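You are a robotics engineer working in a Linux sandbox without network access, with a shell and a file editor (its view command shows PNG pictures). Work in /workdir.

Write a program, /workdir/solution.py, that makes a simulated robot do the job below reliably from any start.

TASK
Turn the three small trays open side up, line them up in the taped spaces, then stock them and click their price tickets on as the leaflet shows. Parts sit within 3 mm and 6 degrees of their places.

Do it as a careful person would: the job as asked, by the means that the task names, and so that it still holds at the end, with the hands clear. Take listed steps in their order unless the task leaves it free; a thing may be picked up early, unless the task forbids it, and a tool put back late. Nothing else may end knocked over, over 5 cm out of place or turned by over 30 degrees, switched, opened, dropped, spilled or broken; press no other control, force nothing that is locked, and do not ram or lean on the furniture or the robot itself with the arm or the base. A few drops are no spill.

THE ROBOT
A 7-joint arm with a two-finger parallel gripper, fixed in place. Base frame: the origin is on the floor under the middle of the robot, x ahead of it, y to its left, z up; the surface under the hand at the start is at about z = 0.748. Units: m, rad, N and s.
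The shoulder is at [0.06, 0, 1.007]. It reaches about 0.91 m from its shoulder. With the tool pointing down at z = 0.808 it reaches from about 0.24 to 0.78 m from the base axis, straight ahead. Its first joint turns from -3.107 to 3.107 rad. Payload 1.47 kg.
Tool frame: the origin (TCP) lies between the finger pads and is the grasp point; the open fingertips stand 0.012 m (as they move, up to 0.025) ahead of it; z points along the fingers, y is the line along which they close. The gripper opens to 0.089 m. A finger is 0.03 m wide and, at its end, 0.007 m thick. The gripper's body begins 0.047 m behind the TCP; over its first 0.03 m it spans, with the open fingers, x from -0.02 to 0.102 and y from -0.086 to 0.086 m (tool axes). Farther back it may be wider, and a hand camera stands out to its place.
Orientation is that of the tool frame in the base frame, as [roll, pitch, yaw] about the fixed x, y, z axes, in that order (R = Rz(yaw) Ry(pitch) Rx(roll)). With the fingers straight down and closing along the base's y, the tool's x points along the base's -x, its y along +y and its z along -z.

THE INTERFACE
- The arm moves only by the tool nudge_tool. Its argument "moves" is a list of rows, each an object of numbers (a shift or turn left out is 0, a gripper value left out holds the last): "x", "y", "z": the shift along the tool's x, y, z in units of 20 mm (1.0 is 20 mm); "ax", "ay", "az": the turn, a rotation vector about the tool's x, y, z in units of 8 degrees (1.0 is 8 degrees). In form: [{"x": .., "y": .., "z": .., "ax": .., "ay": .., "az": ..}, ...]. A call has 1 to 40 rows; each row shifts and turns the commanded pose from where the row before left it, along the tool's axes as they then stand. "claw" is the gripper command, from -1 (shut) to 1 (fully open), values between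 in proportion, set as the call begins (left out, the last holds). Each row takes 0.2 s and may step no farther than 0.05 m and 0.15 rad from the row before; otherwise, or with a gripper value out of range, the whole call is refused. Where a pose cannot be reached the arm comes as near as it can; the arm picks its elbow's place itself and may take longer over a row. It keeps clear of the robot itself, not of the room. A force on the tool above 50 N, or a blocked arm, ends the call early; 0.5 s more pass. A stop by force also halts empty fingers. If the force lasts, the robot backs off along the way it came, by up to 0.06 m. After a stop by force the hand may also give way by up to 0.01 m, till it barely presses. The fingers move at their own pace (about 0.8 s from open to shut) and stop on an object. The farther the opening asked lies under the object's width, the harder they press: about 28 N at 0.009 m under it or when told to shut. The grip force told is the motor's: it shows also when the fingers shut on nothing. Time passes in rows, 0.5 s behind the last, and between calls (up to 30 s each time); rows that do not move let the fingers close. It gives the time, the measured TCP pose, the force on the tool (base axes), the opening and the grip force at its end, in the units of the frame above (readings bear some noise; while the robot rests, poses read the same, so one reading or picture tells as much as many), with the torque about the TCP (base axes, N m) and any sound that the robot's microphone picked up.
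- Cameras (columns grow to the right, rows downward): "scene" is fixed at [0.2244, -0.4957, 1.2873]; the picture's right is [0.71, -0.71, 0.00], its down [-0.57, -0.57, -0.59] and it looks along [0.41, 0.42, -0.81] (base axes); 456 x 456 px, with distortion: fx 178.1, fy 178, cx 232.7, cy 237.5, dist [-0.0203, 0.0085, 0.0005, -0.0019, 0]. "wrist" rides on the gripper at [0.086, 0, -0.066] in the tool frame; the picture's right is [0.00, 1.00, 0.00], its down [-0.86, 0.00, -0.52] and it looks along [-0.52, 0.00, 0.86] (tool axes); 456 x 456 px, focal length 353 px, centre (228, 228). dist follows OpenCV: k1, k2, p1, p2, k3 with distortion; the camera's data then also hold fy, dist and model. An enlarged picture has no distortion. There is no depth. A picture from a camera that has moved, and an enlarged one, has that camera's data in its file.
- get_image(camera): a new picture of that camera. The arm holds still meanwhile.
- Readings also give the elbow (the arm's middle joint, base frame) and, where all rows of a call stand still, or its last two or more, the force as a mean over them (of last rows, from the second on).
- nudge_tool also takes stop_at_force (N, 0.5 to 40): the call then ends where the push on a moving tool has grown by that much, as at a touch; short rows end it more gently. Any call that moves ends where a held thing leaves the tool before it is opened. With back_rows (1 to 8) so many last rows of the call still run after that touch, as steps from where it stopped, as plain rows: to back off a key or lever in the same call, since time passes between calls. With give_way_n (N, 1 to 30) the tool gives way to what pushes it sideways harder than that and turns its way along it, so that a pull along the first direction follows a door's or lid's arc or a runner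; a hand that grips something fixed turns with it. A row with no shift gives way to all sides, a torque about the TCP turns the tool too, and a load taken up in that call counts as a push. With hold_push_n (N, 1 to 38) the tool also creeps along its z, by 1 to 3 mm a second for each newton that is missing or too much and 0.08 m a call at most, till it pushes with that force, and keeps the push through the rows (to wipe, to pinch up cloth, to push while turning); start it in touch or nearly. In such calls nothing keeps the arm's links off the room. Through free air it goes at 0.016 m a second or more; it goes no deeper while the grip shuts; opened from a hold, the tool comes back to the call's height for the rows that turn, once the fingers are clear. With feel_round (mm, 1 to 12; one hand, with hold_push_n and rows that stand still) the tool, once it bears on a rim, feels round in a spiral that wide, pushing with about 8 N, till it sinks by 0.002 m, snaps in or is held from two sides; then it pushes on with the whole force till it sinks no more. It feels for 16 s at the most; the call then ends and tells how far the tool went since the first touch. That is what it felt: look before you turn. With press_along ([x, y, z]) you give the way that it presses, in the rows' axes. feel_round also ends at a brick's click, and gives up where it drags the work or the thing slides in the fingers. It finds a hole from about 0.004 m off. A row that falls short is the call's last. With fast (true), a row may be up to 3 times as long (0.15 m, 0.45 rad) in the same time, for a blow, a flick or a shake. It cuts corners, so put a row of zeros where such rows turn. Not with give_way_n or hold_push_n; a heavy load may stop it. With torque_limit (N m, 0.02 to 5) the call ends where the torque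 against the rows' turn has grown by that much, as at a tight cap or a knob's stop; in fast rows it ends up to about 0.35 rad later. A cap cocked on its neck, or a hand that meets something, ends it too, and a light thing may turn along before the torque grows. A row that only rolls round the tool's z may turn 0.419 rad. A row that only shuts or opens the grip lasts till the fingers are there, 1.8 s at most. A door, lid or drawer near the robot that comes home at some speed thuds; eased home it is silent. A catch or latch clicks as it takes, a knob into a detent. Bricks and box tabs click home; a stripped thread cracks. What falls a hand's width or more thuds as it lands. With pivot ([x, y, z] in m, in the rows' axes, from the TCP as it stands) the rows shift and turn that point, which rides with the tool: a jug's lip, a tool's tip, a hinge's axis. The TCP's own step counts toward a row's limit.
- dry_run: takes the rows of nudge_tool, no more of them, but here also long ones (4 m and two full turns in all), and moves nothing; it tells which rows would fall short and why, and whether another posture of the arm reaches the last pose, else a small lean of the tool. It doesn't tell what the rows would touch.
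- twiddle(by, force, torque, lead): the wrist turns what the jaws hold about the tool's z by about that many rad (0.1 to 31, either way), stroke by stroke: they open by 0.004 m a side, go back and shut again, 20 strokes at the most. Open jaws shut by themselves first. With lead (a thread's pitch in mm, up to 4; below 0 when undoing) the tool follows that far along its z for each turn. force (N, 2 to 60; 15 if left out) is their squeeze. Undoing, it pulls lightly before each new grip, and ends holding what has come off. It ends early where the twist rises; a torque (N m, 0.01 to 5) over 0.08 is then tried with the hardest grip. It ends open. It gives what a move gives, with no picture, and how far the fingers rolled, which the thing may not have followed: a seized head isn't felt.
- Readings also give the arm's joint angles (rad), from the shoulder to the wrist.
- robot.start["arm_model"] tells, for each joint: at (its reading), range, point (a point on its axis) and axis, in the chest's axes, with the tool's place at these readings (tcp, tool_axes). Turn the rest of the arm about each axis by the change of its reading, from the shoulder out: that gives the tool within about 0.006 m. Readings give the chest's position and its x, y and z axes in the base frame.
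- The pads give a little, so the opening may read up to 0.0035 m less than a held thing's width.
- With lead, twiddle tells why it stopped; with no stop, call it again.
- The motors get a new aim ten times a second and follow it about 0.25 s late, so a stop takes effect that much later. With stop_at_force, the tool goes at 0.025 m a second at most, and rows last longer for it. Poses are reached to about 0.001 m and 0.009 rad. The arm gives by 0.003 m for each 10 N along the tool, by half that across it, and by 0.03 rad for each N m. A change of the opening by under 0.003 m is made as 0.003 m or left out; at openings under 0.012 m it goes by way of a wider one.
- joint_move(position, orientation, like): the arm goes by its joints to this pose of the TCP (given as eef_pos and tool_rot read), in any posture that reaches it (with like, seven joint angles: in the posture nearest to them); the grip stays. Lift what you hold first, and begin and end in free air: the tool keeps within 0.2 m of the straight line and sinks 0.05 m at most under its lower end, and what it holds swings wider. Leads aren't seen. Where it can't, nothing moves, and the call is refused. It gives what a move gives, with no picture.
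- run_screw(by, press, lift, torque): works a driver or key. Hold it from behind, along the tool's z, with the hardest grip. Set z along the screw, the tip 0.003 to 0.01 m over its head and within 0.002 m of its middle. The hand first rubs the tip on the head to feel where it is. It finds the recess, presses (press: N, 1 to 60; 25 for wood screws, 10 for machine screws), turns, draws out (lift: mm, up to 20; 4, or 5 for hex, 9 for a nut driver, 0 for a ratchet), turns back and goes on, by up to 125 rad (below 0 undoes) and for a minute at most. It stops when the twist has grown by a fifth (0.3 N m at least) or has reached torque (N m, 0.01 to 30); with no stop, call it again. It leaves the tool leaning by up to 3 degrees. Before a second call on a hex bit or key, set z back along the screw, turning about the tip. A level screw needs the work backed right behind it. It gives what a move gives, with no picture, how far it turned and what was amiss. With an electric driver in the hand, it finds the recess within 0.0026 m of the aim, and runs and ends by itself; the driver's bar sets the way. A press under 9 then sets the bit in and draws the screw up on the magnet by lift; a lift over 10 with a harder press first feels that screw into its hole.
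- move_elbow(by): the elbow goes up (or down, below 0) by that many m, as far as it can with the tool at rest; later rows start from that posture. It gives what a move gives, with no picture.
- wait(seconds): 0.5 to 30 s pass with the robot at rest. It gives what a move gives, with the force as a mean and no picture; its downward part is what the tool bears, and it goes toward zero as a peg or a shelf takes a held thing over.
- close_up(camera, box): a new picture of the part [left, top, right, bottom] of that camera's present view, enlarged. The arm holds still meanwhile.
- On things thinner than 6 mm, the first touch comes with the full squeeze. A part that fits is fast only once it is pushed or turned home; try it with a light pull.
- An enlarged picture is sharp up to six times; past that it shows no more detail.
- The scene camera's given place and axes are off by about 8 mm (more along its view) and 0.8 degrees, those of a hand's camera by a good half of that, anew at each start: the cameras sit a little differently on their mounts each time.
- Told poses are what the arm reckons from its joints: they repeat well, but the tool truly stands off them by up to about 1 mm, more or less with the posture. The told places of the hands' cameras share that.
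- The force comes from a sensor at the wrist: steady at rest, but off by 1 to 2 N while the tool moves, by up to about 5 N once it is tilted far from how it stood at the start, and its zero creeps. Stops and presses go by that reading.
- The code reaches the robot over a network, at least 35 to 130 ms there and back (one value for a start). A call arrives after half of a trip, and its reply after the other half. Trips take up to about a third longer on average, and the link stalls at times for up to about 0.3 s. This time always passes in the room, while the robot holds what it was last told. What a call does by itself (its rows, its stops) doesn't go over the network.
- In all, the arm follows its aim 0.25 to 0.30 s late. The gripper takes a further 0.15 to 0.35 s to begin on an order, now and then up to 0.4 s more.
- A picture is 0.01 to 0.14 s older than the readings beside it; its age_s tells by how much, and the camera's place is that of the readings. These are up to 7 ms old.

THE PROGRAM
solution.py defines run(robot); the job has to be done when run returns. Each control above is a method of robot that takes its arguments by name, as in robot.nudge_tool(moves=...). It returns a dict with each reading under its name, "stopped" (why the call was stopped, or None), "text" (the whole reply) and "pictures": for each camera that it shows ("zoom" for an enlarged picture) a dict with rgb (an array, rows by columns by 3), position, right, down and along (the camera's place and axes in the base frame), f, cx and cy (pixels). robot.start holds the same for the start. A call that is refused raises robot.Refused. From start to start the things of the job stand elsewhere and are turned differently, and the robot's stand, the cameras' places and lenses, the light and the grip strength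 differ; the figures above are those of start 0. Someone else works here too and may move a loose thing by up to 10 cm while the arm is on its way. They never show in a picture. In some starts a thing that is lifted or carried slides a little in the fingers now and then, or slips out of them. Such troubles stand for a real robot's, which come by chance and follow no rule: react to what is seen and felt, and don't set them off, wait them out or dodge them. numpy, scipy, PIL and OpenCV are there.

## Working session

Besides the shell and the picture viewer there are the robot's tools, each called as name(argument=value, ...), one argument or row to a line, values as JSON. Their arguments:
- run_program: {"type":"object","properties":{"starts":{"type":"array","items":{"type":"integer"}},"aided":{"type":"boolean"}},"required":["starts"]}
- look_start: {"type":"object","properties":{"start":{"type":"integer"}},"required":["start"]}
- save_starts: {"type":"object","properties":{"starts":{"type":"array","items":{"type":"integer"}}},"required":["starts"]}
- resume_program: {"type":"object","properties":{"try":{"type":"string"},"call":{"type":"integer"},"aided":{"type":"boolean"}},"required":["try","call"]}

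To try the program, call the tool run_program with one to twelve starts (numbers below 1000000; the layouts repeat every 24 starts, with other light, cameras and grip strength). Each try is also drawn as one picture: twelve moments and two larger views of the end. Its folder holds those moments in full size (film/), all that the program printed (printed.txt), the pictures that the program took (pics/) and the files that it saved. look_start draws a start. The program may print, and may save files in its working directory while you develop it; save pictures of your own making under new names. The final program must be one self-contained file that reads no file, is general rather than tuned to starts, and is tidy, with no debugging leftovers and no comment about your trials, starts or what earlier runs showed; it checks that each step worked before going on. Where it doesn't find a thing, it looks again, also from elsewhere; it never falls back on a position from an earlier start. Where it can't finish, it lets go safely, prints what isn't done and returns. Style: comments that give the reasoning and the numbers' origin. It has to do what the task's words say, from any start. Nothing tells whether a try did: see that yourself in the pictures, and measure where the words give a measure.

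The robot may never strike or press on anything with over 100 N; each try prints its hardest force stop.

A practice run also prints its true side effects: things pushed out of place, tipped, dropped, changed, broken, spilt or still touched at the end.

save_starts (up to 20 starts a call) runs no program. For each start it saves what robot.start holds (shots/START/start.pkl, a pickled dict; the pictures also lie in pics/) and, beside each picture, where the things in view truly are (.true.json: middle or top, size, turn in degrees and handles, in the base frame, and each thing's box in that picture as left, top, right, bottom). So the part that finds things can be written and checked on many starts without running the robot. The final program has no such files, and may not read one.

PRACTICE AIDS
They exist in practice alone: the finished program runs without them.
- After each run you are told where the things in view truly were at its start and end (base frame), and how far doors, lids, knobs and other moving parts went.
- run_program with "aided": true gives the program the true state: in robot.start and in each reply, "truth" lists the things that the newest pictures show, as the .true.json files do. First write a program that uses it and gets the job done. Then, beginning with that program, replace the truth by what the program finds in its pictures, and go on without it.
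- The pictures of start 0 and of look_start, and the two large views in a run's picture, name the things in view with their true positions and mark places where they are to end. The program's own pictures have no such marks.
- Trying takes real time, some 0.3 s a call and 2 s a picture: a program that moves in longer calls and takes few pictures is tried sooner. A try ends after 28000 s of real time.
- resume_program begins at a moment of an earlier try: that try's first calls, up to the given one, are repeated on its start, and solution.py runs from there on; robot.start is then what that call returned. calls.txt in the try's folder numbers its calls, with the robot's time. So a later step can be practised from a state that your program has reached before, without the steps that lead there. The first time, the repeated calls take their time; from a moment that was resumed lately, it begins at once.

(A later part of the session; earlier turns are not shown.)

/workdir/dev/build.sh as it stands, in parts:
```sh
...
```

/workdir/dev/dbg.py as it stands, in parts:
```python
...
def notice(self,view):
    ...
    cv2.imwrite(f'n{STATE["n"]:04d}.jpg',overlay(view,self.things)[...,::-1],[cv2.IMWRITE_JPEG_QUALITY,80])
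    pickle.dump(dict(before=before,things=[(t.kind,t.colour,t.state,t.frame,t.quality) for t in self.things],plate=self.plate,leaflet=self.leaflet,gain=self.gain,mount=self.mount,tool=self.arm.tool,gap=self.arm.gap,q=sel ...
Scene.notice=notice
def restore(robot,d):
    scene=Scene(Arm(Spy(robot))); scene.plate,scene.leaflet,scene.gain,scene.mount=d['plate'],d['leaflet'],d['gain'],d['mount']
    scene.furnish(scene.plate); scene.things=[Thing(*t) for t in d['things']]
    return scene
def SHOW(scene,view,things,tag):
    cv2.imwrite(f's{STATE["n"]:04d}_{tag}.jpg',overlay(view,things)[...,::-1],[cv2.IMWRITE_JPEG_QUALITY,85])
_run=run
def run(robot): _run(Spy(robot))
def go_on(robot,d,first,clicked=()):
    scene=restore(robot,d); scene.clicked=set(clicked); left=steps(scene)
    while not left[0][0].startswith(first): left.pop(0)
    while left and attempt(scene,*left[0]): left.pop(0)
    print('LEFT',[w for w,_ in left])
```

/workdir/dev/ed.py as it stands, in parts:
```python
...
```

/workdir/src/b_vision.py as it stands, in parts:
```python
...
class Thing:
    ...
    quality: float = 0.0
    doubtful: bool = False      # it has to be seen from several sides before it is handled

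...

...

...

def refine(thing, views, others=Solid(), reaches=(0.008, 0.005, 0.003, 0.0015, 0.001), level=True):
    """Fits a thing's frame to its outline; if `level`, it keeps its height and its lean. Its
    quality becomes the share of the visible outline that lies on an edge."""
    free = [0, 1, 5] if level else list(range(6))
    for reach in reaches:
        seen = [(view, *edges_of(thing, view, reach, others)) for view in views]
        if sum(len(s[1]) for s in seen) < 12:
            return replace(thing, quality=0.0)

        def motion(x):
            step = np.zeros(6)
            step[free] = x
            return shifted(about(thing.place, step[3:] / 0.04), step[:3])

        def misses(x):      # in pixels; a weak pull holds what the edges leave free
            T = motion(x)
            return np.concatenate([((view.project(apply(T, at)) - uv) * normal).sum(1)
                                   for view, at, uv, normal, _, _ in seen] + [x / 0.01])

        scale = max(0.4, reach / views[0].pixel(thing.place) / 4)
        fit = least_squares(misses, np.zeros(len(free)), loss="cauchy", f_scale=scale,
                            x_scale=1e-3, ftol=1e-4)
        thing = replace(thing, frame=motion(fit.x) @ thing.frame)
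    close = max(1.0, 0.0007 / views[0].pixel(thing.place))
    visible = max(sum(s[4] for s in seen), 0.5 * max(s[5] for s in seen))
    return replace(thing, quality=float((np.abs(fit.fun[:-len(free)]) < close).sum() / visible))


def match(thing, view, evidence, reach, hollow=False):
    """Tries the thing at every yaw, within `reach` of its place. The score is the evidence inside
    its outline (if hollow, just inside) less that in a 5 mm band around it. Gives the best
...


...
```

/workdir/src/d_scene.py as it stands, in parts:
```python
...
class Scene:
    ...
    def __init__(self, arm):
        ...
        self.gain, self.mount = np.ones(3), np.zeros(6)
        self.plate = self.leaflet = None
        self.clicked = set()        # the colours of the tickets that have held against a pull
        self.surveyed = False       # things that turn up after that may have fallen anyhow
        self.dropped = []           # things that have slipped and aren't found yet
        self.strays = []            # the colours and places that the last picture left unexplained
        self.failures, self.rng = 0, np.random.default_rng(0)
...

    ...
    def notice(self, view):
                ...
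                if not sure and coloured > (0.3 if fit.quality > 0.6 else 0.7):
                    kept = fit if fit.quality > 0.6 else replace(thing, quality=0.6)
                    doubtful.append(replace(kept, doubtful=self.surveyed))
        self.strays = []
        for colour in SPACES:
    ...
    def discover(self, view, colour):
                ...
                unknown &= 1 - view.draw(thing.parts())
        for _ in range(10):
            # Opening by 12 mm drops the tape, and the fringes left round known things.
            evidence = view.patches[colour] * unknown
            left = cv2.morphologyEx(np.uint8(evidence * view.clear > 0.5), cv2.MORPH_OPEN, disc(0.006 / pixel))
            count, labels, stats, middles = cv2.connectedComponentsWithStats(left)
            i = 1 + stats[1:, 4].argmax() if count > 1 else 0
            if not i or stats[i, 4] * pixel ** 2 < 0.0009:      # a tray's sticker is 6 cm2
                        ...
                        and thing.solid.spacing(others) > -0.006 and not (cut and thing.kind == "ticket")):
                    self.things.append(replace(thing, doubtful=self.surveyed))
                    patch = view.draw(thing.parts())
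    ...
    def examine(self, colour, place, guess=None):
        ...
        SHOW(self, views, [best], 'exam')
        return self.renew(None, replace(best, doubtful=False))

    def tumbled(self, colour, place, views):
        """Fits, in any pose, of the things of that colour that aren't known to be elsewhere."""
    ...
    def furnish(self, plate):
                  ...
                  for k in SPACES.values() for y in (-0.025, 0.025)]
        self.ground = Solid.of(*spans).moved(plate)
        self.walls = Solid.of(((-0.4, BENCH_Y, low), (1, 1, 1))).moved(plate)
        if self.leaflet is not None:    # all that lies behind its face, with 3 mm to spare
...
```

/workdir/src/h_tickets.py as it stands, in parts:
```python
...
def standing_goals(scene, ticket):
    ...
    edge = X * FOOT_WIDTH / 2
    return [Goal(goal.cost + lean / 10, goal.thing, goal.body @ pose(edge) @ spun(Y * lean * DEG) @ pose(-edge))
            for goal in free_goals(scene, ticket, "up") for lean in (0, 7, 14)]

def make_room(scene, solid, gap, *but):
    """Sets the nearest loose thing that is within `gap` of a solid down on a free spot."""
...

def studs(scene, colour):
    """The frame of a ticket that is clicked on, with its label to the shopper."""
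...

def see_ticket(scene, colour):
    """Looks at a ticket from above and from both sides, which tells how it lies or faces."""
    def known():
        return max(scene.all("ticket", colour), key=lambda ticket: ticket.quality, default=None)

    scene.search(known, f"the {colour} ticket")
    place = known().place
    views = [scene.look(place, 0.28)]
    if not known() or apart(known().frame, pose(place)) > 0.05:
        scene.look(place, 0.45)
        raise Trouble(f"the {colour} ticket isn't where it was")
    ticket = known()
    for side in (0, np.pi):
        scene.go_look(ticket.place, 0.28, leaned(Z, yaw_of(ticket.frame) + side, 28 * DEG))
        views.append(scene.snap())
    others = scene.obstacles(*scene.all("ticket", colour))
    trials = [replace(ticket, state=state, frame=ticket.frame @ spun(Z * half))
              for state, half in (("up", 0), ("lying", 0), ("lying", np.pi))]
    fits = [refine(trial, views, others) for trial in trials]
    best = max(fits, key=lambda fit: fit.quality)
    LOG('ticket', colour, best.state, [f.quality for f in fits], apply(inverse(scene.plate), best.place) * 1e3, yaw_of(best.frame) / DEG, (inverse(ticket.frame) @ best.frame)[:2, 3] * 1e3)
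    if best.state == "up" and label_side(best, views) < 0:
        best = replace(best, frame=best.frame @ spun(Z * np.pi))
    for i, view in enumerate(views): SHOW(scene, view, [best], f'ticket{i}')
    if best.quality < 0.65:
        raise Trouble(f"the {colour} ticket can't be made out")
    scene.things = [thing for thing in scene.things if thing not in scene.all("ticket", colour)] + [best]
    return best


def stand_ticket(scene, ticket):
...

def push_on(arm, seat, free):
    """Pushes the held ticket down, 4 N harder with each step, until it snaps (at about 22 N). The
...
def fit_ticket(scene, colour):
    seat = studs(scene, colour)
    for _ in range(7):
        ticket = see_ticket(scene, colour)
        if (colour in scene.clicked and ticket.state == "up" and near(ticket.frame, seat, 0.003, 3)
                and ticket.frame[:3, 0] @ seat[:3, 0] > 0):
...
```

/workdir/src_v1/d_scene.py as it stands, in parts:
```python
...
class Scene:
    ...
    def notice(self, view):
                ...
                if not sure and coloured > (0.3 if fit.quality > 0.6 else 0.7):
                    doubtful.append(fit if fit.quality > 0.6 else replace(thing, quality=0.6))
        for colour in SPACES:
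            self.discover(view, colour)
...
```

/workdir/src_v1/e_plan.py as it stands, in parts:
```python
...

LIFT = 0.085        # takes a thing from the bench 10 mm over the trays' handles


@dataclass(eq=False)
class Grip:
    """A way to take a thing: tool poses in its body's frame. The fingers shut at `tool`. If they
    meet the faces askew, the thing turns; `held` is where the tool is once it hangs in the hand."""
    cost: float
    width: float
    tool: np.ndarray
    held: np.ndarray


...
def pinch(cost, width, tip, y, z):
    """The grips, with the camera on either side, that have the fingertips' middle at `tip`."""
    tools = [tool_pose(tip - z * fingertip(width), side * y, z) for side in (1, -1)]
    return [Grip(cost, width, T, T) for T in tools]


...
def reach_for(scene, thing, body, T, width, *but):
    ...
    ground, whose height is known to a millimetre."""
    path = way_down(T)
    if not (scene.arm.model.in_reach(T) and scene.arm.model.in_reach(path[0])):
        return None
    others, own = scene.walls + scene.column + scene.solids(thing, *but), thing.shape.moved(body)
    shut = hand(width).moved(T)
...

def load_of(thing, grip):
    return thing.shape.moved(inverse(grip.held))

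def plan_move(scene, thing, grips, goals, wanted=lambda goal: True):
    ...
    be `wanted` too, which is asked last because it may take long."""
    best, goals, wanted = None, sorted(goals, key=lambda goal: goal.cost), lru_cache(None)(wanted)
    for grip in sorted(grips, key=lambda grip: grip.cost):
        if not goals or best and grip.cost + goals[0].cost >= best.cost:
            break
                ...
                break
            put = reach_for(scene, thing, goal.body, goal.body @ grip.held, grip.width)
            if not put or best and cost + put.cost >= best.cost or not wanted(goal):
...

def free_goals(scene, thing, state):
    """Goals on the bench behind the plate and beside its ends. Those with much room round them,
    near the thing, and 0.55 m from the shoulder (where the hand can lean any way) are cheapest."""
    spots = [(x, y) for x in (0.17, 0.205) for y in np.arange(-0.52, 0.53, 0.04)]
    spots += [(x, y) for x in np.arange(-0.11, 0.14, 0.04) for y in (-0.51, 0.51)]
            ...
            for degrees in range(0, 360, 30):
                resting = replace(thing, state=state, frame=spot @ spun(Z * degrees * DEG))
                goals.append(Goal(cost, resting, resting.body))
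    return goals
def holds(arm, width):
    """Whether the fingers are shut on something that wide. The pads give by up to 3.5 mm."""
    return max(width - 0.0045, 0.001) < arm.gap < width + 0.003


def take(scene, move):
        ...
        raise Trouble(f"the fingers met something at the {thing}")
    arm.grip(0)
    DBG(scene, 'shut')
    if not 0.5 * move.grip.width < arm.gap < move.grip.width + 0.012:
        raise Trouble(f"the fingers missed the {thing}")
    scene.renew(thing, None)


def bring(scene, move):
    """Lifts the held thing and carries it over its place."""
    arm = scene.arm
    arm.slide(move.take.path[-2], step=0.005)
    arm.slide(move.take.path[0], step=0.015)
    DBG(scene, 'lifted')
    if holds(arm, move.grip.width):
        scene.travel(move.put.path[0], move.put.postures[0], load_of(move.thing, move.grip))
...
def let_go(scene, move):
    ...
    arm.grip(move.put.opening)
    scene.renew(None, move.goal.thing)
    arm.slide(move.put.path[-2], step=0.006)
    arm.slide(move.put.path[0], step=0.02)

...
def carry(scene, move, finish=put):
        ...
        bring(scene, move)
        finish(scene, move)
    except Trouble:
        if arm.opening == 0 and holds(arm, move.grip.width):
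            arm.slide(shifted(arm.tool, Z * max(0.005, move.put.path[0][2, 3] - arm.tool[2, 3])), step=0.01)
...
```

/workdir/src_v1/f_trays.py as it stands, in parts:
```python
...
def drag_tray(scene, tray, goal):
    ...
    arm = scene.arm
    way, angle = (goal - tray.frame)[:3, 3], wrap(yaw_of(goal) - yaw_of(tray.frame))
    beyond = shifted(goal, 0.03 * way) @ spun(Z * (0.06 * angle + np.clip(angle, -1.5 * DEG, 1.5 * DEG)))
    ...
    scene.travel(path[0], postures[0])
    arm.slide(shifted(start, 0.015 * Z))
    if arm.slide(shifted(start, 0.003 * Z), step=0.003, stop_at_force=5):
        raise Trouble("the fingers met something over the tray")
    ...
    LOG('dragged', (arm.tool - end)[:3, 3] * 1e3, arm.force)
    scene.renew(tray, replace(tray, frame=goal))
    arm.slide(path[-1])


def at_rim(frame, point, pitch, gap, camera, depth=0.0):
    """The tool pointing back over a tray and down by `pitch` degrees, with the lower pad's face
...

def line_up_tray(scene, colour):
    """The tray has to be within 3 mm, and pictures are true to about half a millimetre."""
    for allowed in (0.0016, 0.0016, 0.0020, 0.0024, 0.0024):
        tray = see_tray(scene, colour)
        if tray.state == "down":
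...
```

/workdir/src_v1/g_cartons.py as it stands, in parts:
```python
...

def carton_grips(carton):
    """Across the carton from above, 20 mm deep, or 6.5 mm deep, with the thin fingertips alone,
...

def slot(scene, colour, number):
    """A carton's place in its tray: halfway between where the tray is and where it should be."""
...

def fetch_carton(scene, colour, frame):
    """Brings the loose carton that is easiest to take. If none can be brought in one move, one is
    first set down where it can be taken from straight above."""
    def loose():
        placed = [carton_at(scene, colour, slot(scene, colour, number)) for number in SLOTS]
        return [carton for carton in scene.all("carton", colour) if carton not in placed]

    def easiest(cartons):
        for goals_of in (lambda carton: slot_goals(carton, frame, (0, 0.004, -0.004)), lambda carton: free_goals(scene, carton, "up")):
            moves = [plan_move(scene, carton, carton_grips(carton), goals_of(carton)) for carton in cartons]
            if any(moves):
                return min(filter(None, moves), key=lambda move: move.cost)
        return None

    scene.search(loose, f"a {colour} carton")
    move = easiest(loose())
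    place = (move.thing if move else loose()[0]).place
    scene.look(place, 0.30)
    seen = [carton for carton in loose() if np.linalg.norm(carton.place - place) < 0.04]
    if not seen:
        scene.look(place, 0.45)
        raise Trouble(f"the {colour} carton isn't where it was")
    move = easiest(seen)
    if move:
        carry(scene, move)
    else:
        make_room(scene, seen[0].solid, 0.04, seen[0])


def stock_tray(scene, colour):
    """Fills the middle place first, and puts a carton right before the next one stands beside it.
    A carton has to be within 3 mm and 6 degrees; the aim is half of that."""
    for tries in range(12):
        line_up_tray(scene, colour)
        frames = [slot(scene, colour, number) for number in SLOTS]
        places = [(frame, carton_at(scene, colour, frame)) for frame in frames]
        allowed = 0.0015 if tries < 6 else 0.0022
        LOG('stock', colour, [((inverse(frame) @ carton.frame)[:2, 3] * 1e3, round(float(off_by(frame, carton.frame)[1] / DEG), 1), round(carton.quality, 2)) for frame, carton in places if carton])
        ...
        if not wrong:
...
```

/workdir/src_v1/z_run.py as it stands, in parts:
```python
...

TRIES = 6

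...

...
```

```bash
cd /workdir; python - <<'E'
exec(open('dev/ed.py').read())
sub('b_vision.py',"    doubtful: bool = False      # it has to be seen from several sides before it is handled","    new: bool = False   # it has turned up or been let fall, and may lie anyhow")
sub('d_scene.py','''                    kept = fit if fit.quality > 0.6 else replace(thing, quality=0.6)
                    doubtful.append(replace(kept, doubtful=self.surveyed))
''','''                    doubtful.append(fit if fit.quality > 0.6 else replace(thing, quality=0.6))
''',"replace(thing, doubtful=self.surveyed))","replace(thing, new=self.surveyed))","replace(best, doubtful=False)","replace(best, new=False)",
'''        self.dropped = []           # things that have slipped and aren't found yet
''','''        self.taken = None           # what has been picked up and not put down
''',
'''    def tumbled(self,''','''    def make_sure(self, things):
        """Examines those that one picture from above doesn't settle."""
        for thing in things:
            if thing.new or thing.quality < 0.8:
                self.examine(thing.colour, thing.place, thing)

    def tumbled(self,''')
sub('e_plan.py','''    path = way_down(T)
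    if not (scene.arm.model.in_reach(T) and scene.arm.model.in_reach(path[0])):
        return None
''','''    if T[2, 2] > -0.3 or not scene.arm.model.in_reach(T):
        return None
    path = way_down(T)
''',
'''    best, goals, wanted = None, sorted(goals, key=lambda goal: goal.cost), lru_cache(None)(wanted)
    for grip in sorted(grips, key=lambda grip: grip.cost):
''','''    grips, goals = (sorted([replace(choice, cost=choice.cost + scene.whim()) for choice in choices],
                           key=lambda choice: choice.cost) for choices in (grips, goals))
    best, wanted = None, lru_cache(None)(wanted)
    for grip in grips:
''',
'''def free_goals(scene, thing, state):
    """Goals on the bench behind the plate and beside its ends. Those with much room round them,
    near the thing, and 0.55 m from the shoulder (where the hand can lean any way) are cheapest."""
''','''def free_goals(scene, thing, state, lie=np.eye(4)):
    """Goals on the bench behind the plate and beside its ends; `lie` is the frame of a thing that
    is to be askew, on such a spot. Those with much room round them, near the thing, and 0.55 m
    from the shoulder (where the hand can lean any way) are cheapest."""
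''',
'''                resting = replace(thing, state=state, frame=spot @ spun(Z * degrees * DEG))
''','''                resting = replace(thing, state=state, frame=spot @ spun(Z * degrees * DEG) @ lie,
                                  new=thing.state == "askew")
''',
'''    """Whether the fingers are shut on something that wide. The pads give by up to 3.5 mm."""
    return max(width - 0.0045, 0.001) < arm.gap < width + 0.003
''','''    """Whether the fingers are shut on something that wide. The pads give by up to 3.5 mm."""
    return arm.holding and width - 0.0045 < arm.gap < width + 0.003
''',
'''    arm.grip(0)
    DBG(scene, 'shut')
    if not 0.5 * move.grip.width < arm.gap < move.grip.width + 0.012:
        raise Trouble(f"the fingers missed the {thing}")
    scene.renew(thing, None)
''','''    arm.grip(move.grip.width - SQUEEZE if move.grip.width > 0.02 else 0)
    DBG(scene, 'shut')
    if not holds(arm, move.grip.width):
        raise Trouble(f"the fingers missed the {thing}")
    scene.renew(thing, None)
    scene.taken = thing
''',
'''    scene.renew(None, move.goal.thing)
''','''    scene.renew(None, move.goal.thing)
    scene.taken = None
''',
"if arm.opening == 0 and holds(arm, move.grip.width):","if holds(arm, move.grip.width):",
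'''        finish(scene, move)
    except''','''        finish(scene, move)
        scene.failures = 0
    except''',
'''LIFT = 0.085        # takes a thing from the bench 10 mm over the trays' handles
''','''LIFT = 0.085        # takes a thing from the bench 10 mm over the trays' handles
# The opening asked lies so far under a thing's width. That presses a soft carton with 15 N; the
# full 28 N would dent it.
SQUEEZE = 0.0065
''',
'''    """A way to take a thing: tool poses in its body's frame. The fingers shut at `tool`. If they
    meet the faces askew, the thing turns; `held` is where the tool is once it hangs in the hand."""
    cost: float
    width: float
    tool: np.ndarray
    held: np.ndarray
''','''    """A way to take a thing, with the tool's pose in its body's frame."""
    cost: float
    width: float
    tool: np.ndarray
''',
'''    tools = [tool_pose(tip - z * fingertip(width), side * y, z) for side in (1, -1)]
    return [Grip(cost, width, T, T) for T in tools]
''','''    return [Grip(cost, width, tool_pose(tip - z * fingertip(width), side * y, z)) for side in (1, -1)]
''',"inverse(grip.held)","inverse(grip.tool)","goal.body @ grip.held","goal.body @ grip.tool",
'''def load_of(thing, grip):''','''def can_take(scene, grips, *but):
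    """Tells of a goal whether the thing could be taken from there by one of the grips."""
    return lambda goal: any(taking(scene, goal.thing, grip, *but) for grip in grips)


def load_of(thing, grip):''')

cut('g_cartons.py','def carton_grips','def slot(','''def carton_grips(carton, tilts=range(-60, 61, 12), alongs=(0, 0.02, -0.02), quarters=0):
    """Across the carton from above (once it is rolled by so many quarter turns), 20 mm deep, or
    6.5 mm deep, with the thin fingertips alone, where it is tight. The hand may tilt along it."""
    _, width, height = np.array(CARTON[carton.colour])[[0, 2, 1] if quarters % 2 else [0, 1, 2]]
    rolled, grips = turn(X * quarters * np.pi / 2), []
    for tilt, along, deep in product(tilts, alongs, (True, False)):
        z = turn(Y * tilt * DEG) @ -Z
        depth = 0.020 if deep else 0.008 * -z[2] - 0.007 * abs(z[0]) - 0.0015     # the rib stays out
        tip = np.array([along, 0, (height - depth) / 2]) + z * depth / 2 / max(-z[2], 0.5)
        if depth > 0:
            grips += pinch(abs(tilt) / 24 + 100 * abs(along) + 4 * (not deep), width,
                           carton.middle + rolled @ tip, rolled @ Y, rolled @ z)
    return grips


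''')
cut('g_cartons.py','def fetch_carton',None,'''def fetch_carton(scene, colour, frame):
    """Brings the loose carton that is easiest to take. If none can be brought in one move, one is
    first set down where it can be taken from straight above."""
    def loose():
        placed = [carton_at(scene, colour, slot(scene, colour, number)) for number in SLOTS]
        return [carton for carton in scene.all("carton", colour) if carton not in placed]

    def move_of(carton):
        grips = carton_grips(carton)
        return (plan_move(scene, carton, grips, slot_goals(carton, frame, (0, 0.004, -0.004)))
                or plan_move(scene, carton, grips, free_goals(scene, carton, "up")))

    def effort(carton):
        move = move_of(carton)
        return move.cost + 10 * (scene.tray_at(move.goal.thing.place) is None) if move else 100 + scene.whim()

    if not scene.search(colour, loose, scene.arm.tool[:3, 3]):
        raise Trouble(f"a {colour} carton isn't to be found")
    place = min(loose(), key=effort).place
    scene.look(place, 0.30)
    scene.make_sure([carton for carton in loose() if apart(carton.frame, pose(place)) < 0.04])
    carton = min(loose(), key=lambda carton: apart(carton.frame, pose(place)), default=None)
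    if not carton or apart(carton.frame, pose(place)) > 0.04:
        scene.look(place, 0.45)
    elif carton.state == "up":
        move = move_of(carton)
        carry(scene, move) if move else free_up(scene, carton)


def stock_tray(scene, colour, allowed=0.0015):
    """Fills the middle place first, and puts a carton right before the next one stands beside it.
    A carton has to be within 3 mm and 6 degrees; the aim is half of that, at first."""
    for tries in range(16):
        clear_up(scene)
        line_up_tray(scene, colour, allowed + 0.0001)
        tray = scene.all("tray", colour)[0]
        scene.make_sure([thing for thing in scene.loose() if scene.tray_at(thing.place) is tray])
        if any(thing.state == "askew" for thing in scene.loose()):
            continue
        frames = [slot(scene, colour, number) for number in SLOTS]
        places = [(frame, carton_at(scene, colour, frame)) for frame in frames]
        LOG('stock', colour, [((inverse(frame) @ carton.frame)[:2, 3] * 1e3, round(float(off_by(frame, carton.frame)[1] / DEG), 1), round(carton.quality, 2)) for frame, carton in places if carton])
        wrong = [(frame, carton) for frame, carton in places
                 if not (carton and near(carton.frame, frame, allowed if tries < 8 else 0.0022, 3))]
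        if not wrong:
            return
        frame, carton = min(wrong, key=lambda place: place[1] is None)
        filled = Thing("carton", colour, "up", frame).solid
        if any(thing.solid.spacing(filled) < 0.002 for thing in scene.loose(carton)):
            make_room(scene, filled, 0.002, carton)
        elif carton:
            move = plan_move(scene, carton, carton_grips(carton), slot_goals(carton, frame))
            carry(scene, move) if move else free_up(scene, carton)
        else:
            fetch_carton(scene, colour, frame)
    raise Trouble(f"the {colour} cartons don't come to their places")
''')
sub('f_trays.py','''def line_up_tray(scene, colour):
    """The tray has to be within 3 mm, and pictures are true to about half a millimetre."""
    for allowed in (0.0016, 0.0016, 0.0020, 0.0024, 0.0024):
''','''def line_up_tray(scene, colour, allowed=0.0016):
    """The tray has to be within 3 mm, and pictures are true to about half a millimetre."""
    for allowed in (allowed, allowed, 0.0022, 0.0024, 0.0024):
''')
cut('h_tickets.py','def make_room','def studs','')
cut('h_tickets.py','def see_ticket','def push_on','''def see_ticket(scene, colour):
    """Finds a ticket and examines it, which tells how it lies or which way it faces."""
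    def known():
        return max(scene.all("ticket", colour), key=lambda ticket: ticket.quality, default=None)

    if not scene.search(colour, known, scene.arm.tool[:3, 3]):
        raise Trouble(f"the {colour} ticket isn't to be found")
    place = known().place
    scene.look(place, 0.28)
    ticket = known() and scene.examine(colour, known().place, known())
    if not ticket or ticket.kind != "ticket":
        scene.look(place, 0.45)
        raise Trouble(f"the {colour} ticket isn't where it was")
    scene.things = [thing for thing in scene.things if thing not in scene.all("ticket", colour)] + [ticket]
    return ticket


def stand_ticket(scene, ticket):
    """Stands a ticket where it can be taken by its faces. If one move can't do that, it is first
    laid where and how the hand can stand it up."""
    can_press, can_raise = (can_take(scene, grips, ticket) for grips in (pressing_grips(), raising_grips()))
    if ticket.state == "up":
        move = plan_move(scene, ticket, ticket_grips(ticket), free_goals(scene, ticket, "up"), can_press)
    else:
        move = (plan_move(scene, ticket, raising_grips(), standing_goals(scene, ticket), can_press)
                or plan_move(scene, ticket, ticket_grips(ticket), free_goals(scene, ticket, "lying"), can_raise))
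    carry(scene, move) if move else free_up(scene, ticket)


''')
sub('h_tickets.py','''    for _ in range(7):
        ticket = see_ticket(scene, colour)
''','''    for _ in range(10):
        clear_up(scene)
        ticket = see_ticket(scene, colour)
        if ticket.state == "askew":
            continue
''',
"goal.body @ pose(edge) @ spun(Y * lean * DEG) @ pose(-edge))","goal.body @ about(edge, Y * lean * DEG))")
open('src/i_mishaps.py','w').write('''

# ------------------------------------------- things that are out of reach, in the way or askew

def any_grips(thing):
    """Grips from all sides, for a thing that lies anyhow."""
    if thing.kind == "carton":
        return [grip for quarters in range(4)
                for grip in carton_grips(thing, range(-90, 91, 15), (0, 0.03, -0.03), quarters)]
    grips = []
    for angle, depth in product(np.arange(0, 360, 20) * DEG, (0.010, 0.003)):
        cost, across, along = 200 * (0.010 - depth), turn(Y * angle) @ Z, turn(X * angle) @ Z
        for height in (0.005, 0.025, 0.042):
            grips += pinch(cost, TICKET_LENGTH, Z * height + depth * across, Y, across)
        for y in (0, 0.025, -0.025):
            for width, height in ((CARD, 0.038), (FOOT_WIDTH, FOOT_HEIGHT / 2)):
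                grips += pinch(cost, width, np.array([0, y, height]) + depth * along, X, along)
    return grips


def set_aside(scene, thing, wanted=lambda goal: True):
    """A move that takes a thing to a free spot as it is, or None. One that is askew is let go
    just over the bench, and falls as it will."""
    if thing.state != "askew":
        grips = carton_grips(thing) if thing.kind == "carton" else ticket_grips(thing)
        move = plan_move(scene, thing, grips, free_goals(scene, thing, thing.state), wanted)
        if move:
            return move
    middle, goals = apply(thing.body, thing.middle), []
    middle[2] = np.vstack(thing.parts())[:, 2].min()
    for over in (0.001, 0.008, 0.016):
        goals += [replace(goal, cost=goal.cost + 200 * over)
                  for goal in free_goals(scene, thing, "askew", shifted(thing.body, over * Z - middle))]
    return plan_move(scene, thing, any_grips(thing), goals, wanted)


def make_room(scene, solid, gap, *but):
    """Sets the nearest loose thing that is within `gap` of a solid down on a free spot."""
    for thing in sorted(scene.loose(*but), key=lambda thing: thing.solid.spacing(solid, gap)):
        if thing.solid.spacing(solid, gap) < gap:
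            move = set_aside(scene, thing, lambda goal: goal.thing.solid.spacing(solid, 1) > gap + 0.02)
            if move:
                return carry(scene, move)
    raise Trouble("there is no room for the hand")


def press_and_slide(arm, start, end, force):
    """Presses the fingertips on what is at `start`, and takes it along by their friction."""
    arm.slide(shifted(start, 0.015 * Z))
    if arm.slide(shifted(start, 0.003 * Z), step=0.003, stop_at_force=5):
        raise Trouble("the fingers met something too early")
    depth, free = 0.0, arm.force[2]
    for _ in range(4):      # the arm gives by 0.3 mm for each newton
        depth += min(0.003, 0.0003 * (1.6 * force - arm.force[2] + free))
        arm.slide(shifted(start, -depth * Z), step=0.003)
        LOG('pressed', depth * 1e3, (arm.tool - start)[:3, 3] * 1e3, arm.force)
        if arm.force[2] - free > force:
            break
    else:
        raise Trouble("the fingers found nothing to press on")
    arm.slide(shifted(end, -depth * Z), step=0.012)
    LOG('dragged', (arm.tool - end)[:3, 3] * 1e3, arm.force)
    arm.slide(shifted(end, 0.07 * Z))


def drag(scene, thing):
    """Slides a thing to where it is nearer or has more room. Gives whether there was a way."""
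    arm, gap, others = scene.arm, 0.014, scene.walls + scene.solids(thing)
    if thing.state == "askew":
        return False
    raised = others + scene.plate_body if thing.place[2] < scene.plate[2, 3] - 0.005 else others

    def awkward(solid):
        radius = np.linalg.norm((solid.frames[0, :3, 3] - arm.model.shoulder)[:2])
        return 30 * max(0, abs(radius - 0.5) - 0.2) + 60 * (0.025 - solid.spacing(raised, 0.025))

    # The fingers press on a carton's top, on a lying ticket's card, or on a standing one's foot.
    if thing.kind == "carton":
        spots = [(x, y, CARTON[thing.colour][2]) for x in (0, 0.03, -0.03) for y in (0, 0.010, -0.010)]
    else:
        spots = [(-CARD / 2, y, z) for y in (0, 0.02, -0.02) for z in (0.028, 0.040)] * (thing.state == "lying")
    trials, outward = [], scene.outward(thing.place)
    for azimuth, length in product(np.arange(0, 360, 30) * DEG, (0.03, 0.05, 0.08)):
        way = length * heading(yaw_of(thing.frame) + azimuth)
        swept = thing.solid.moved([pose(part * way) for part in (0.25, 0.5, 0.75, 1)])
        gain = awkward(thing.solid) - awkward(thing.solid.moved(pose(way))) - 5 * length
        level = all(scene.floor(point + way) == scene.floor(thing.place) for point in np.vstack(thing.parts()))
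        if gain > 0.2 and level and swept.spacing(raised) > min(0.004, thing.solid.spacing(raised)):
            for spot, lean in product(spots, (0, 15, 30, 40, 50)):
                # A carton that is pulled across tips, unless the fingers press on its rear side.
                across = np.sin(azimuth) * (thing.kind == "carton")
                cost = lean / 60 + 15 * np.hypot(*spot[:2]) + abs(across) + 60 * across * spot[1] - gain
                trials.append((cost + scene.whim(), apply(thing.body, spot), way, lean * DEG))
    for _, spot, way, lean in sorted(trials, key=lambda trial: trial[0]):
        z = leaned(-Z, outward, -lean)
        lower = np.cross(heading(outward + np.pi / 2), z) * FINGER_HALF * (lean > 0)    # their lower edge
        start = tool_pose(spot - lower - z * fingertip(gap), -heading(outward + np.pi / 2), z)
        end = shifted(start, way)
        path = [shifted(start, 0.07 * Z), start, shifted(start, way / 2), end, shifted(end, 0.07 * Z)]
        postures = scene.posture_for(path, hand(gap), scene.obstacles(thing), 0.002)
        if postures is not None and hand(gap).moved(start).spacing(thing.solid) > -0.002:
            LOG('DRAG', str(thing), 'way', way * 1e3, 'lean', lean / DEG, 'spot', apply(inverse(thing.body), spot) * 1e3)
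            scene.travel(path[0], postures[0])
            arm.grip(gap)
            scene.renew(thing, replace(thing, frame=shifted(thing.frame, way), new=True))
            press_and_slide(arm, start, end, 3)
            scene.look(thing.place + way, 0.35)
            return True
    return False


def free_up(scene, thing):
    """For a thing that can't be moved as wanted: gets it, or else a neighbour, out of the way."""
    if not drag(scene, thing):
        make_room(scene, thing.solid, 0.04, thing)


def right_up(scene, thing):
    """Takes a thing that is askew to a free spot. A carton is stood up there, or, if the hand
    can't turn it so far, on its end, from where it can be taken by any two sides."""
    move = None
    if thing.kind == "carton":
        grips, length = any_grips(thing), CARTON[thing.colour][0]
        ends = [pose(Z * length / 2, turn(Y * side * np.pi / 2)) @ pose(-thing.middle) for side in (1, -1)]
        can_lay = can_take(scene, carton_grips(thing, (-45, 45), (0.03, -0.03)), thing)
        move = (plan_move(scene, thing, grips, free_goals(scene, thing, "up"))
                or plan_move(scene, thing, grips, [goal for lie in ends for goal in free_goals(scene, thing, "askew", lie)], can_lay))
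    move = move or set_aside(scene, thing)
    carry(scene, move) if move else free_up(scene, thing)


def clear_up(scene):
    """Finds what has slipped, and rights all that lies askew, from the top down."""
    lost, scene.taken = scene.taken, None
    if lost:
        scene.search(lost.colour, lambda: lost.kind not in scene.missing(lost.colour), scene.arm.tool[:3, 3])
    for _ in range(6):
        scene.make_sure([thing for thing in scene.loose() if thing.new])
        askew = [thing for thing in scene.loose() if thing.state == "askew"]
        if not askew:
            return
        right_up(scene, max(askew, key=lambda thing: apply(thing.body, thing.middle)[2]))
    raise Trouble("something stays askew")
''')
cut('f_trays.py','''    arm.slide(shifted(start, 0.015 * Z))
    if arm.slide(shifted(start, 0.003''','def at_rim','''    scene.renew(tray, replace(tray, frame=goal))
    press_and_slide(scene.arm, start, end, 6)


''')
sub('f_trays.py','''    arm = scene.arm
    way, angle = (goal''','''    way, angle = (goal''')
sub('d_scene.py','''        self.ground = Solid.of(*spans).moved(plate)
''','''        self.ground, self.plate_body = Solid.of(*spans).moved(plate), Solid.of(spans[1]).moved(plate)
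''',"self.plate = self.leaflet = None","self.plate = self.plate_body = self.leaflet = None")
sub('e_plan.py','new=thing.state == "askew")','new="askew" in (state, thing.state))')
sub('z_run.py','TRIES = 6','TRIES = 10','''            ("check the {} cartons and their tray", stock_tray, SPACES)):''','''            ("check the {} cartons and their tray", partial(stock_tray, allowed=0.0022), SPACES)):''',
'''            step()
            return True
''','''            step()
            scene.failures = 0
            return True
''','''            scene.back_off()
''','''            scene.failures += 1
            scene.back_off()
''')
sub('/workdir/dev/dbg.py','''def SHOW(scene,view,things,tag):
    cv2.imwrite(f's{STATE["n"]:04d}_{tag}.jpg',overlay(view,things)[...,::-1],[cv2.IMWRITE_JPEG_QUALITY,85])
''','''def SHOW(scene,view,things,tag):
    if isinstance(view,list):
        ims=[]
        for v in view:
            u,w=np.clip(v.project(apply(things[0].body,things[0].middle)),100,356).astype(int)*2; ims.append(overlay(v,things)[w-200:w+200,u-200:u+200])
        im=np.hstack(ims)
    else: im=overlay(view,things)
    cv2.imwrite(f's{STATE["n"]:04d}_{tag}.jpg',im[...,::-1],[cv2.IMWRITE_JPEG_QUALITY,85])
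def KEEP(scene,views,colour,place,guess):
    if len(views)>3:
        pickle.dump(dict(views=[dict(rgb=np.uint8(np.clip(v.rgb/scene.gain+.5,0,255)),position=v.told[:3,3],right=v.told[:3,0],down=v.told[:3,1],along=v.told[:3,2],f=v.focal,cx=v.centre[0],cy=v.centre[1],screen=(v.screen.frames,v.screen.halves)) for v in views],colour=colour,place=place,guess=guess and pack([guess])[0],
         things=pack(scene.things),plate=scene.plate,leaflet=scene.leaflet,gain=scene.gain,mount=scene.mount,tool=scene.arm.tool,q=scene.arm.posture),open(f'e{STATE["n"]:04d}.pkl','wb'))
def pack(T): return [(t.kind,t.colour,t.state,t.frame,t.quality,t.new) for t in T]
''',"things=[(t.kind,t.colour,t.state,t.frame,t.quality) for t in self.things],plate","things=pack(self.things),plate",
"scene.furnish(scene.plate); scene.things","scene.surveyed=True; scene.furnish(scene.plate); scene.things")
E
cat >> dev/lib.py <<'E'
def LOG(*a): pass
def SHOW(*a): pass
def KEEP(*a): pass
def DBG(*a): pass
E
cat > tmp/q.py <<'E'
exec(open('dev/lib.py').read())
class Stop(Exception): pass
def LOG(*a):
    if a[0]=='DRAG': print('   ',*a); raise Stop
for s in range(20):
    sc=loaded(s); t0=time.time()
    for c in SPACES: sc.renew(sc.all('tray',c)[0],Thing('tray',c,'up',sc.space(c)))
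    for t in sc.loose():
        r=np.linalg.norm((t.place-sc.arm.model.shoulder)[:2])
        if r<0.73: continue
        if t.kind=='carton': m=plan_move(sc,t,carton_grips(t),free_goals(sc,t,'up'))
        else: m=plan_move(sc,t,ticket_grips(t),free_goals(sc,t,'lying'))
        if not m or m.cost>6:
            print(s,t,round(r,3),m and round(m.cost,1),round(time.time()-t0,1))
            try: print('   no drag',drag(sc,t))
            except Stop: pass
E
python tmp/q.py
```

```text
2 blue carton 0.757 None 0.0
    DRAG blue carton way [-24.83 -76.05   0.  ] lean 29.999999999999996 spot [  0. -10.  46.]
2 green carton 0.762 None 0.1
    DRAG green carton way [-21.29 -45.24   0.  ] lean 29.999999999999996 spot [ -0. -10.  40.]
3 green ticket 0.818 9.4 3.8
   no drag False
4 blue carton 0.77 None 0.0
    DRAG blue carton way [-73.96  30.48   0.  ] lean 29.999999999999996 spot [ 0. -0. 46.]
6 yellow ticket 0.738 7.9 7.0
   no drag False
9 yellow ticket 0.807 8.7 4.5
   no drag False
11 yellow ticket 0.805 9.2 3.4
   no drag False
14 yellow carton 0.781 None 0.3
    DRAG yellow carton way [-27.63  11.7    0.  ] lean 29.999999999999996 spot [ -0. -10.  55.]
15 yellow carton 0.749 None 0.1
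    DRAG yellow carton way [-76.87 -22.15   0.  ] lean 29.999999999999996 spot [ -0. -10.  55.]
15 green ticket 0.793 8.4 2.7
   no drag False
16 blue carton 0.872 None 0.0
    DRAG blue carton way [ -0.55 -80.     0.  ] lean 50.0 spot [ 0.  0. 46.]
18 blue carton 0.79 None 0.0
    DRAG blue carton way [-23.96 -76.33   0.  ] lean 29.999999999999996 spot [  0. -10.  46.]
18 blue ticket 0.861 None 0.3
    DRAG blue ticket way [-79.43  -9.5    0.  ] lean 40.0 spot [-2.  0. 40.]
19 blue ticket 0.821 10.0 2.4
   no drag False
```

```bash
cd /workdir; cat > dev/x21.py <<'E'
def run(robot):
    scene=Scene(Arm(Spy(robot))); scene.get_bearings(); scene.survey()
    def ok(t):
        return plan_move(scene,t,carton_grips(t) if t.kind=='carton' else ticket_grips(t),free_goals(scene,t,t.state))
    R=lambda t: np.linalg.norm((t.place-scene.arm.model.shoulder)[:2])
    for _ in range(4):
        far=[t for t in scene.loose() if R(t)>0.73 and t.state!='askew' and not ok(t)]
        if not far: break
        try:
            scene.look(far[0].place,0.3); t=min(scene.loose(),key=lambda t:apart(t.frame,far[0].frame))
            if not drag(scene,t): print('no drag',str(t)); break
            scene.make_sure([x for x in scene.loose() if x.new]); n=min([x for x in scene.loose() if x.colour==t.colour],key=lambda x:apart(x.frame,t.frame))
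            print(str(t),'r',round(R(t),3),'->',round(R(n),3),n.state,round(n.quality,2),'moved',(n.place-t.place)*1e3,round(wrap(yaw_of(n.frame)-yaw_of(t.frame))/DEG))
        except Trouble as e: print('T',e); scene.back_off()
    scene.look(scene.plate[:3,3]-0.2*X,0.2)
E
dev/build.sh dev/x21.py
```

```text
(no output)
```

run_program(
  starts=[2,14,16,18],
)

```text
start 2: the program ran to its end; ended at 138 s after 102 calls; force stops 0; side effects: none; picture: runs/045_start2/film.png
truly, at the start (base frame, m): 
truly, at the end (base frame, m): 
blue carton r 0.756 -> 0.693 up 0.97 moved [-22.6 -71.6   0. ] -1
green carton r 0.762 -> 0.724 up 0.89 moved [-19.9 -44.1   0. ] 0

start 14: the program ran to its end; ended at 96 s after 66 calls; force stops 0; side effects: none; picture: runs/045_start14/film.png
truly, at the start (base frame, m): 
truly, at the end (base frame, m): 
yellow carton r 0.782 -> 0.758 up 0.98 moved [-28.7  -2.4   0. ] 0
no drag yellow carton

start 16: the program ran to its end; ended at 148 s after 109 calls; force stops 0; side effects: none; picture: runs/045_start16/film.png
truly, at the start (base frame, m): 
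truly, at the end (base frame, m): 
blue carton r 0.872 -> 0.822 up 0.94 moved [ -2.3 -76.5   0. ] 1
blue carton r 0.822 -> 0.808 up 0.9 moved [ -0.4 -24.4   0. ] 0
no drag blue carton

start 18: the program ran to its end; ended at 112 s after 75 calls; force stops 0; side effects: none; picture: runs/045_start18/film.png
truly, at the start (base frame, m): 
truly, at the end (base frame, m): 
blue ticket r 0.862 -> 0.799 lying 1.0 moved [-77.6  -9.3   0. ] 0
T the fingers found nothing to press on
```

```bash
cd /workdir; tail -22 runs/045_start18/log.txt | cut -c1-200; ls runs/045_start18/*.jpg | tail -4; grep -h -E "barcode|exam" runs/045_start*/log.txt | cut -c1-170
```

```text
[42 t66 cpu16] DRAG blue ticket way [-79.5  -9.4   0. ] lean 40.0 spot [-2.  0. 40.]
[47 t74 cpu16] pressed 1.44 [ 0.2 -0.   1.7] [-0.2 -0.1  2.5]
[48 t75 cpu16] pressed 2.22 [ 0.5 -0.2  1.7] [-0.9  0.2  3.7]
[49 t77 cpu16] dragged [0.9 0.1 1.4] [ 0.5 -0.3  3.7]
[59 t88 cpu17] examine blue ticket [0.46, 1.0, 0.67] [ 242.2 -360.   -16. ]
[59 t88 cpu17] examined blue ticket lying 1.0 [ 242.4 -360.   -16. ] z [-1.  -0.1 -0.2] x [ 0.2  0.  -1. ]
[59 t88 cpu17] PRINT blue ticket r 0.86 -> 0.8 lying 1.0 moved [-77.6  -9.3   0. ] 0
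[61 t91 cpu17] DRAG blue carton way [-23.8 -76.4   0. ] lean 30.0 spot [  0. -10.  46.]
[66 t99 cpu17] pressed 1.44 [-0.1  0.  -1.6] [ 0.4 -0.4  0. ]
[67 t100 cpu17] pressed 2.97 [-0.  -0.1 -2.4] [ 0.3 -0.3  0.5]
[68 t100 cpu17] pressed 4.35 [-0.1  0.  -4.8] [0.1 0.2 0.3]
[69 t101 cpu17] pressed 5.79 [ 0.1  0.3 -5.8] [ 0.1 -0.1  0.4]
[69 t101 cpu17] PRINT T the fingers found nothing to press on
runs/045_start18/n0053.jpg
runs/045_start18/n0061.jpg
runs/045_start18/n0075.jpg
runs/045_start18/s0059_exam.jpg
[60 t86 cpu17] examine yellow carton [0.98] [ 303.8 -295.3  -16. ]
[60 t86 cpu17] barcode yellow [ 0.  -0.1 -1.7]
[60 t86 cpu17] examined yellow carton up 0.98 [ 303.7 -295.3  -16. ] z [0. 0. 1.] x [0.4 0.9 0. ]
[62 t90 cpu17] examine blue carton [0.94] [318.6 297.1 -16. ]
[62 t90 cpu17] barcode blue [ 0.   0.1 -1.2]
[62 t90 cpu17] examined blue carton up 0.94 [318.9 297.4 -16. ] z [0. 0. 1.] x [-0.  1.  0.]
[70 t102 cpu17] examine green carton [0.93] [217.4 186.3 -16. ]
[70 t102 cpu17] barcode green [ 0.   0.1 -2.2]
[70 t102 cpu17] examined green carton up 0.93 [216.6 186.3 -16. ] z [0. 0. 1.] x [-1.   0.1  0. ]
[90 t128 cpu18] examine green carton [0.92] [217.3 186.1 -16. ]
[90 t128 cpu18] barcode green [ 0.   0.1 -2.2]
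[90 t128 cpu18] examined green carton up 0.92 [216.8 186.2 -16. ] z [0. 0. 1.] x [-1.   0.1  0. ]
[97 t135 cpu18] examine blue carton [0.99] [181.3 368.3 -16. ]
[97 t135 cpu18] barcode blue [ 0.  0. -1.]
[97 t135 cpu18] examined blue carton up 0.99 [181.2 368.7 -16. ] z [0. 0. 1.] x [0.5 0.8 0. ]
[104 t142 cpu19] examine blue carton [0.9] [318.3 272.6 -16. ]
[104 t142 cpu19] barcode blue [ 0.   0.1 -1.2]
[104 t142 cpu19] examined blue carton up 0.9 [318.4 272.8 -16. ] z [0. 0. 1.] x [-0.  1.  0.]
[59 t88 cpu17] examine blue ticket [0.46, 1.0, 0.67] [ 242.2 -360.   -16. ]
[59 t88 cpu17] examined blue ticket lying 1.0 [ 242.4 -360.   -16. ] z [-1.  -0.1 -0.2] x [ 0.2  0.  -1. ]
[61 t88 cpu16] examine blue carton [0.97] [201.  435.6 -16. ]
[61 t88 cpu17] barcode blue [ 0.  -0.  -2.3]
[61 t88 cpu17] examined blue carton up 0.97 [201.3 435.8 -16. ] z [0. 0. 1.] x [-0.7  0.8  0. ]
[83 t114 cpu17] examine green carton [0.84] [309.7 322.6 -16. ]
[88 t120 cpu19] barcode green [ 0.   0.1 -2.2]
[88 t120 cpu19] examined green carton up 0.89 [310.6 320.8 -16. ] z [0. 0. 1.] x [-0.6  0.8  0. ]
[97 t132 cpu19] examine blue carton [0.95] [194.  237.8 -16. ]
[97 t132 cpu19] barcode blue [ 0.   0.1 -2.5]
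[97 t132 cpu19] examined blue carton up 0.95 [194.5 235.9 -16. ] z [0. 0. 1.] x [-0.9  0.3  0. ]
```

```bash
cd /workdir; cat > tmp/q.py <<'E'
exec(open('dev/lib.py').read())
from multiprocessing import Pool
_slope=slope
def mk(g):
    def sl(values,blur=4):
        if np.nanmax(values,initial=0)<=1.01 or g==1: return _slope(values,blur)
        m=np.maximum(mean_of(values,1),10)[:,None]
        return _slope((np.maximum(values,0)/m)**g*m/g,blur)
    return sl
def job(s):
    global slope
    res={}
    for pk in sorted(glob.glob(f'runs/042_start{s}/n0*.pkl'))[6::2]:
        sc=runscene(pk); v=runview(sc,picof(pk))
        for t in sc.things:
            if np.linalg.norm((v.eye-t.place)[:2])<(0.03 if t.kind=='tray' else 0.1) and v.eye[2]<1.13:
                for g in (1,1.6,2.2):
                    slope=mk(g)
                    f=refine(t,[v],sc.obstacles(t) if t.kind!='tray' else Solid(),reaches=(0.003,0.0015,0.001))
                    res.setdefault(t.kind[:2]+t.state[0],{}).setdefault(g,[]).append(f.quality)
    return s,res
for s,res in Pool(6).map(job,(1,2,3,5,6,7,8,9,10,11,12)):
    print(s,' | '.join(k+' '+' '.join(f'{np.mean(q):.2f}/{np.min(q):.2f}' for q in res[k].values()) for k in ('trd','tru','cau','til') if k in res))
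E
nproc; python tmp/q.py
```

```text
2
1 trd 0.96/0.90 0.95/0.89 0.93/0.89 | tru 0.99/0.91 0.98/0.89 0.95/0.87 | cau 0.97/0.64 0.97/0.64 0.96/0.64 | til 0.97/0.97 0.98/0.98 0.99/0.99
2 trd 0.96/0.90 0.96/0.89 0.95/0.89 | tru 1.00/0.97 1.00/1.00 1.00/1.00 | cau 0.98/0.77 0.98/0.75 0.98/0.72 | til 1.00/1.00 1.00/1.00 1.00/1.00
3 trd 0.97/0.90 0.97/0.90 0.97/0.91 | tru 1.00/1.00 1.00/1.00 1.00/1.00 | cau 1.00/0.97 1.00/0.97 1.00/0.97 | til 1.00/1.00 1.00/1.00 1.00/0.99
5 trd 0.86/0.75 0.75/0.54 0.60/0.51 | tru 0.84/0.77 0.78/0.72 0.74/0.68 | cau 0.95/0.69 0.94/0.71 0.93/0.64 | til 0.76/0.73 0.75/0.74 0.73/0.72
6 trd 0.96/0.91 0.96/0.91 0.96/0.91 | tru 0.97/0.93 0.97/0.93 0.97/0.93 | cau 0.98/0.82 0.98/0.79 0.98/0.76 | til 1.00/1.00 0.95/0.95 0.88/0.88
7 trd 0.98/0.95 0.96/0.94 0.95/0.92 | tru 1.00/1.00 1.00/1.00 1.00/0.98 | cau 0.99/0.89 0.99/0.88 0.98/0.86 | til 0.98/0.96 1.00/1.00 0.99/0.99
8 trd 0.92/0.87 0.92/0.86 0.89/0.83 | tru 0.92/0.73 0.87/0.69 0.81/0.67 | cau 0.98/0.86 0.98/0.83 0.98/0.82 | til 0.83/0.83 0.78/0.78 0.76/0.76
9 trd 0.97/0.90 0.96/0.89 0.95/0.90 | tru 1.00/1.00 1.00/0.98 0.98/0.93 | cau 0.95/0.70 0.97/0.76 0.96/0.75 | til 0.97/0.90 0.95/0.86 0.94/0.84
10 trd 0.96/0.90 0.96/0.89 0.95/0.89 | tru 0.98/0.96 0.98/0.96 0.98/0.96 | cau 0.98/0.81 0.98/0.84 0.98/0.82 | til 0.94/0.89 0.88/0.76 0.86/0.71
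11 trd 0.96/0.90 0.96/0.90 0.94/0.89 | tru 1.00/0.99 1.00/1.00 1.00/0.98 | cau 0.99/0.97 0.99/0.97 0.99/0.98 | til 0.99/0.98 0.99/0.97 0.97/0.93
12 trd 0.90/0.82 0.80/0.71 0.69/0.53 | tru 0.92/0.89 0.87/0.83 0.84/0.77 | cau 0.96/0.72 0.95/0.67 0.95/0.64 | til 1.00/1.00 1.00/1.00 1.00/1.00
```

```bash
cd /workdir; python - <<'E'
exec(open('dev/ed.py').read())
cut('b_vision.py','def refine(','def match(','''def refine(thing, views, others=Solid(), reaches=(0.008, 0.005, 0.003, 0.0015, 0.001), level=True):
    """Fits a thing's frame to its outline; if `level`, it keeps its height and its lean. In a
    blurred picture the whole outline may lie a little in or out, so that is fitted too. The
    thing's quality becomes the share of the visible outline that lies on an edge."""
    free = [0, 1, 5, 6] if level else list(range(7))

    def motion(x):
        step = np.zeros(7)
        step[free] = x
        return shifted(about(thing.place, step[3:6] / 0.04), step[:3])

    def misses(x):      # in pixels; a weak pull holds what the edges leave free
        T, swell = motion(x), SWELL * np.tanh(x[-1] / 0.0005)
        return np.concatenate([((view.project(apply(T, at)) - uv) * normal).sum(1) + swell
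                               for view, at, uv, normal, _, _ in seen] + [x / 0.01])

    for reach in reaches:
        seen = [(view, *edges_of(thing, view, reach, others)) for view in views]
        if sum(len(s[1]) for s in seen) < 12:
            return replace(thing, quality=0.0)
        scale = max(0.4, reach / views[0].pixel(thing.place) / 4)
        fit = least_squares(misses, np.zeros(len(free)), loss="cauchy", f_scale=scale,
                            x_scale=1e-3, ftol=1e-4)
        thing = replace(thing, frame=motion(fit.x) @ thing.frame)
    close = max(1.0, 0.0007 / views[0].pixel(thing.place))
    visible = max(sum(s[4] for s in seen), 0.5 * max(s[5] for s in seen))
    return replace(thing, quality=float((np.abs(fit.fun[:-len(free)]) < close).sum() / visible))


''')
E
cat > tmp/q.py <<'E'
exec(open('dev/lib.py').read())
from multiprocessing import Pool
def job(s):
    global SWELL
    res={}
    for pk in sorted(glob.glob(f'runs/042_start{s}/n0*.pkl'))[6::3]:
        sc=runscene(pk); v=runview(sc,picof(pk))
        for t in sc.things:
            if np.linalg.norm((v.eye-t.place)[:2])<(0.03 if t.kind=='tray' else 0.1) and v.eye[2]<1.13:
                for SWELL in (0,0.8):
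                    f=refine(t,[v],sc.obstacles(t) if t.kind!='tray' else Solid(),reaches=(0.003,0.0015,0.001))
                    res.setdefault(t.kind[:2]+t.state[0],{}).setdefault(SWELL,[]).append(f.quality)
                    if t.kind=='tray':
                        f=refine(replace(t,state='up' if t.state=='down' else 'down'),[v])
                        res.setdefault('wrong',{}).setdefault(SWELL,[]).append(-f.quality)
    return s,res
for s,res in Pool(2).map(job,(1,5,8,9,12)):
    print(s,' | '.join(k+' '+' '.join(f'{np.mean(q):.2f}/{np.min(q):.2f}' for q in res[k].values()) for k in ('trd','tru','wrong','cau','til') if k in res))
E
python tmp/q.py
```

```text
1 trd 0.93/0.89 0.97/0.93 | tru 0.99/0.96 1.00/1.00 | wrong -0.41/-0.55 -0.41/-0.55 | cau 0.99/0.97 0.99/0.98
5 trd 0.82/0.75 0.92/0.88 | tru 0.84/0.77 0.92/0.90 | wrong -0.42/-0.44 -0.42/-0.51 | cau 0.95/0.69 0.99/0.96 | til 0.74/0.73 0.75/0.74
8 trd 0.92/0.87 0.94/0.91 | tru 0.92/0.73 0.96/0.95 | wrong -0.47/-0.53 -0.47/-0.51 | cau 0.98/0.86 0.98/0.88 | til 0.92/0.83 0.87/0.76
9 trd 0.95/0.89 1.00/0.99 | tru 1.00/1.00 1.00/1.00 | wrong -0.46/-0.54 -0.47/-0.54 | cau 0.95/0.70 0.97/0.80 | til 0.97/0.90 1.00/1.00
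12 trd 0.89/0.86 0.99/0.98 | tru 0.95/0.90 1.00/1.00 | wrong -0.45/-0.50 -0.45/-0.49 | cau 0.96/0.72 0.98/0.83
```

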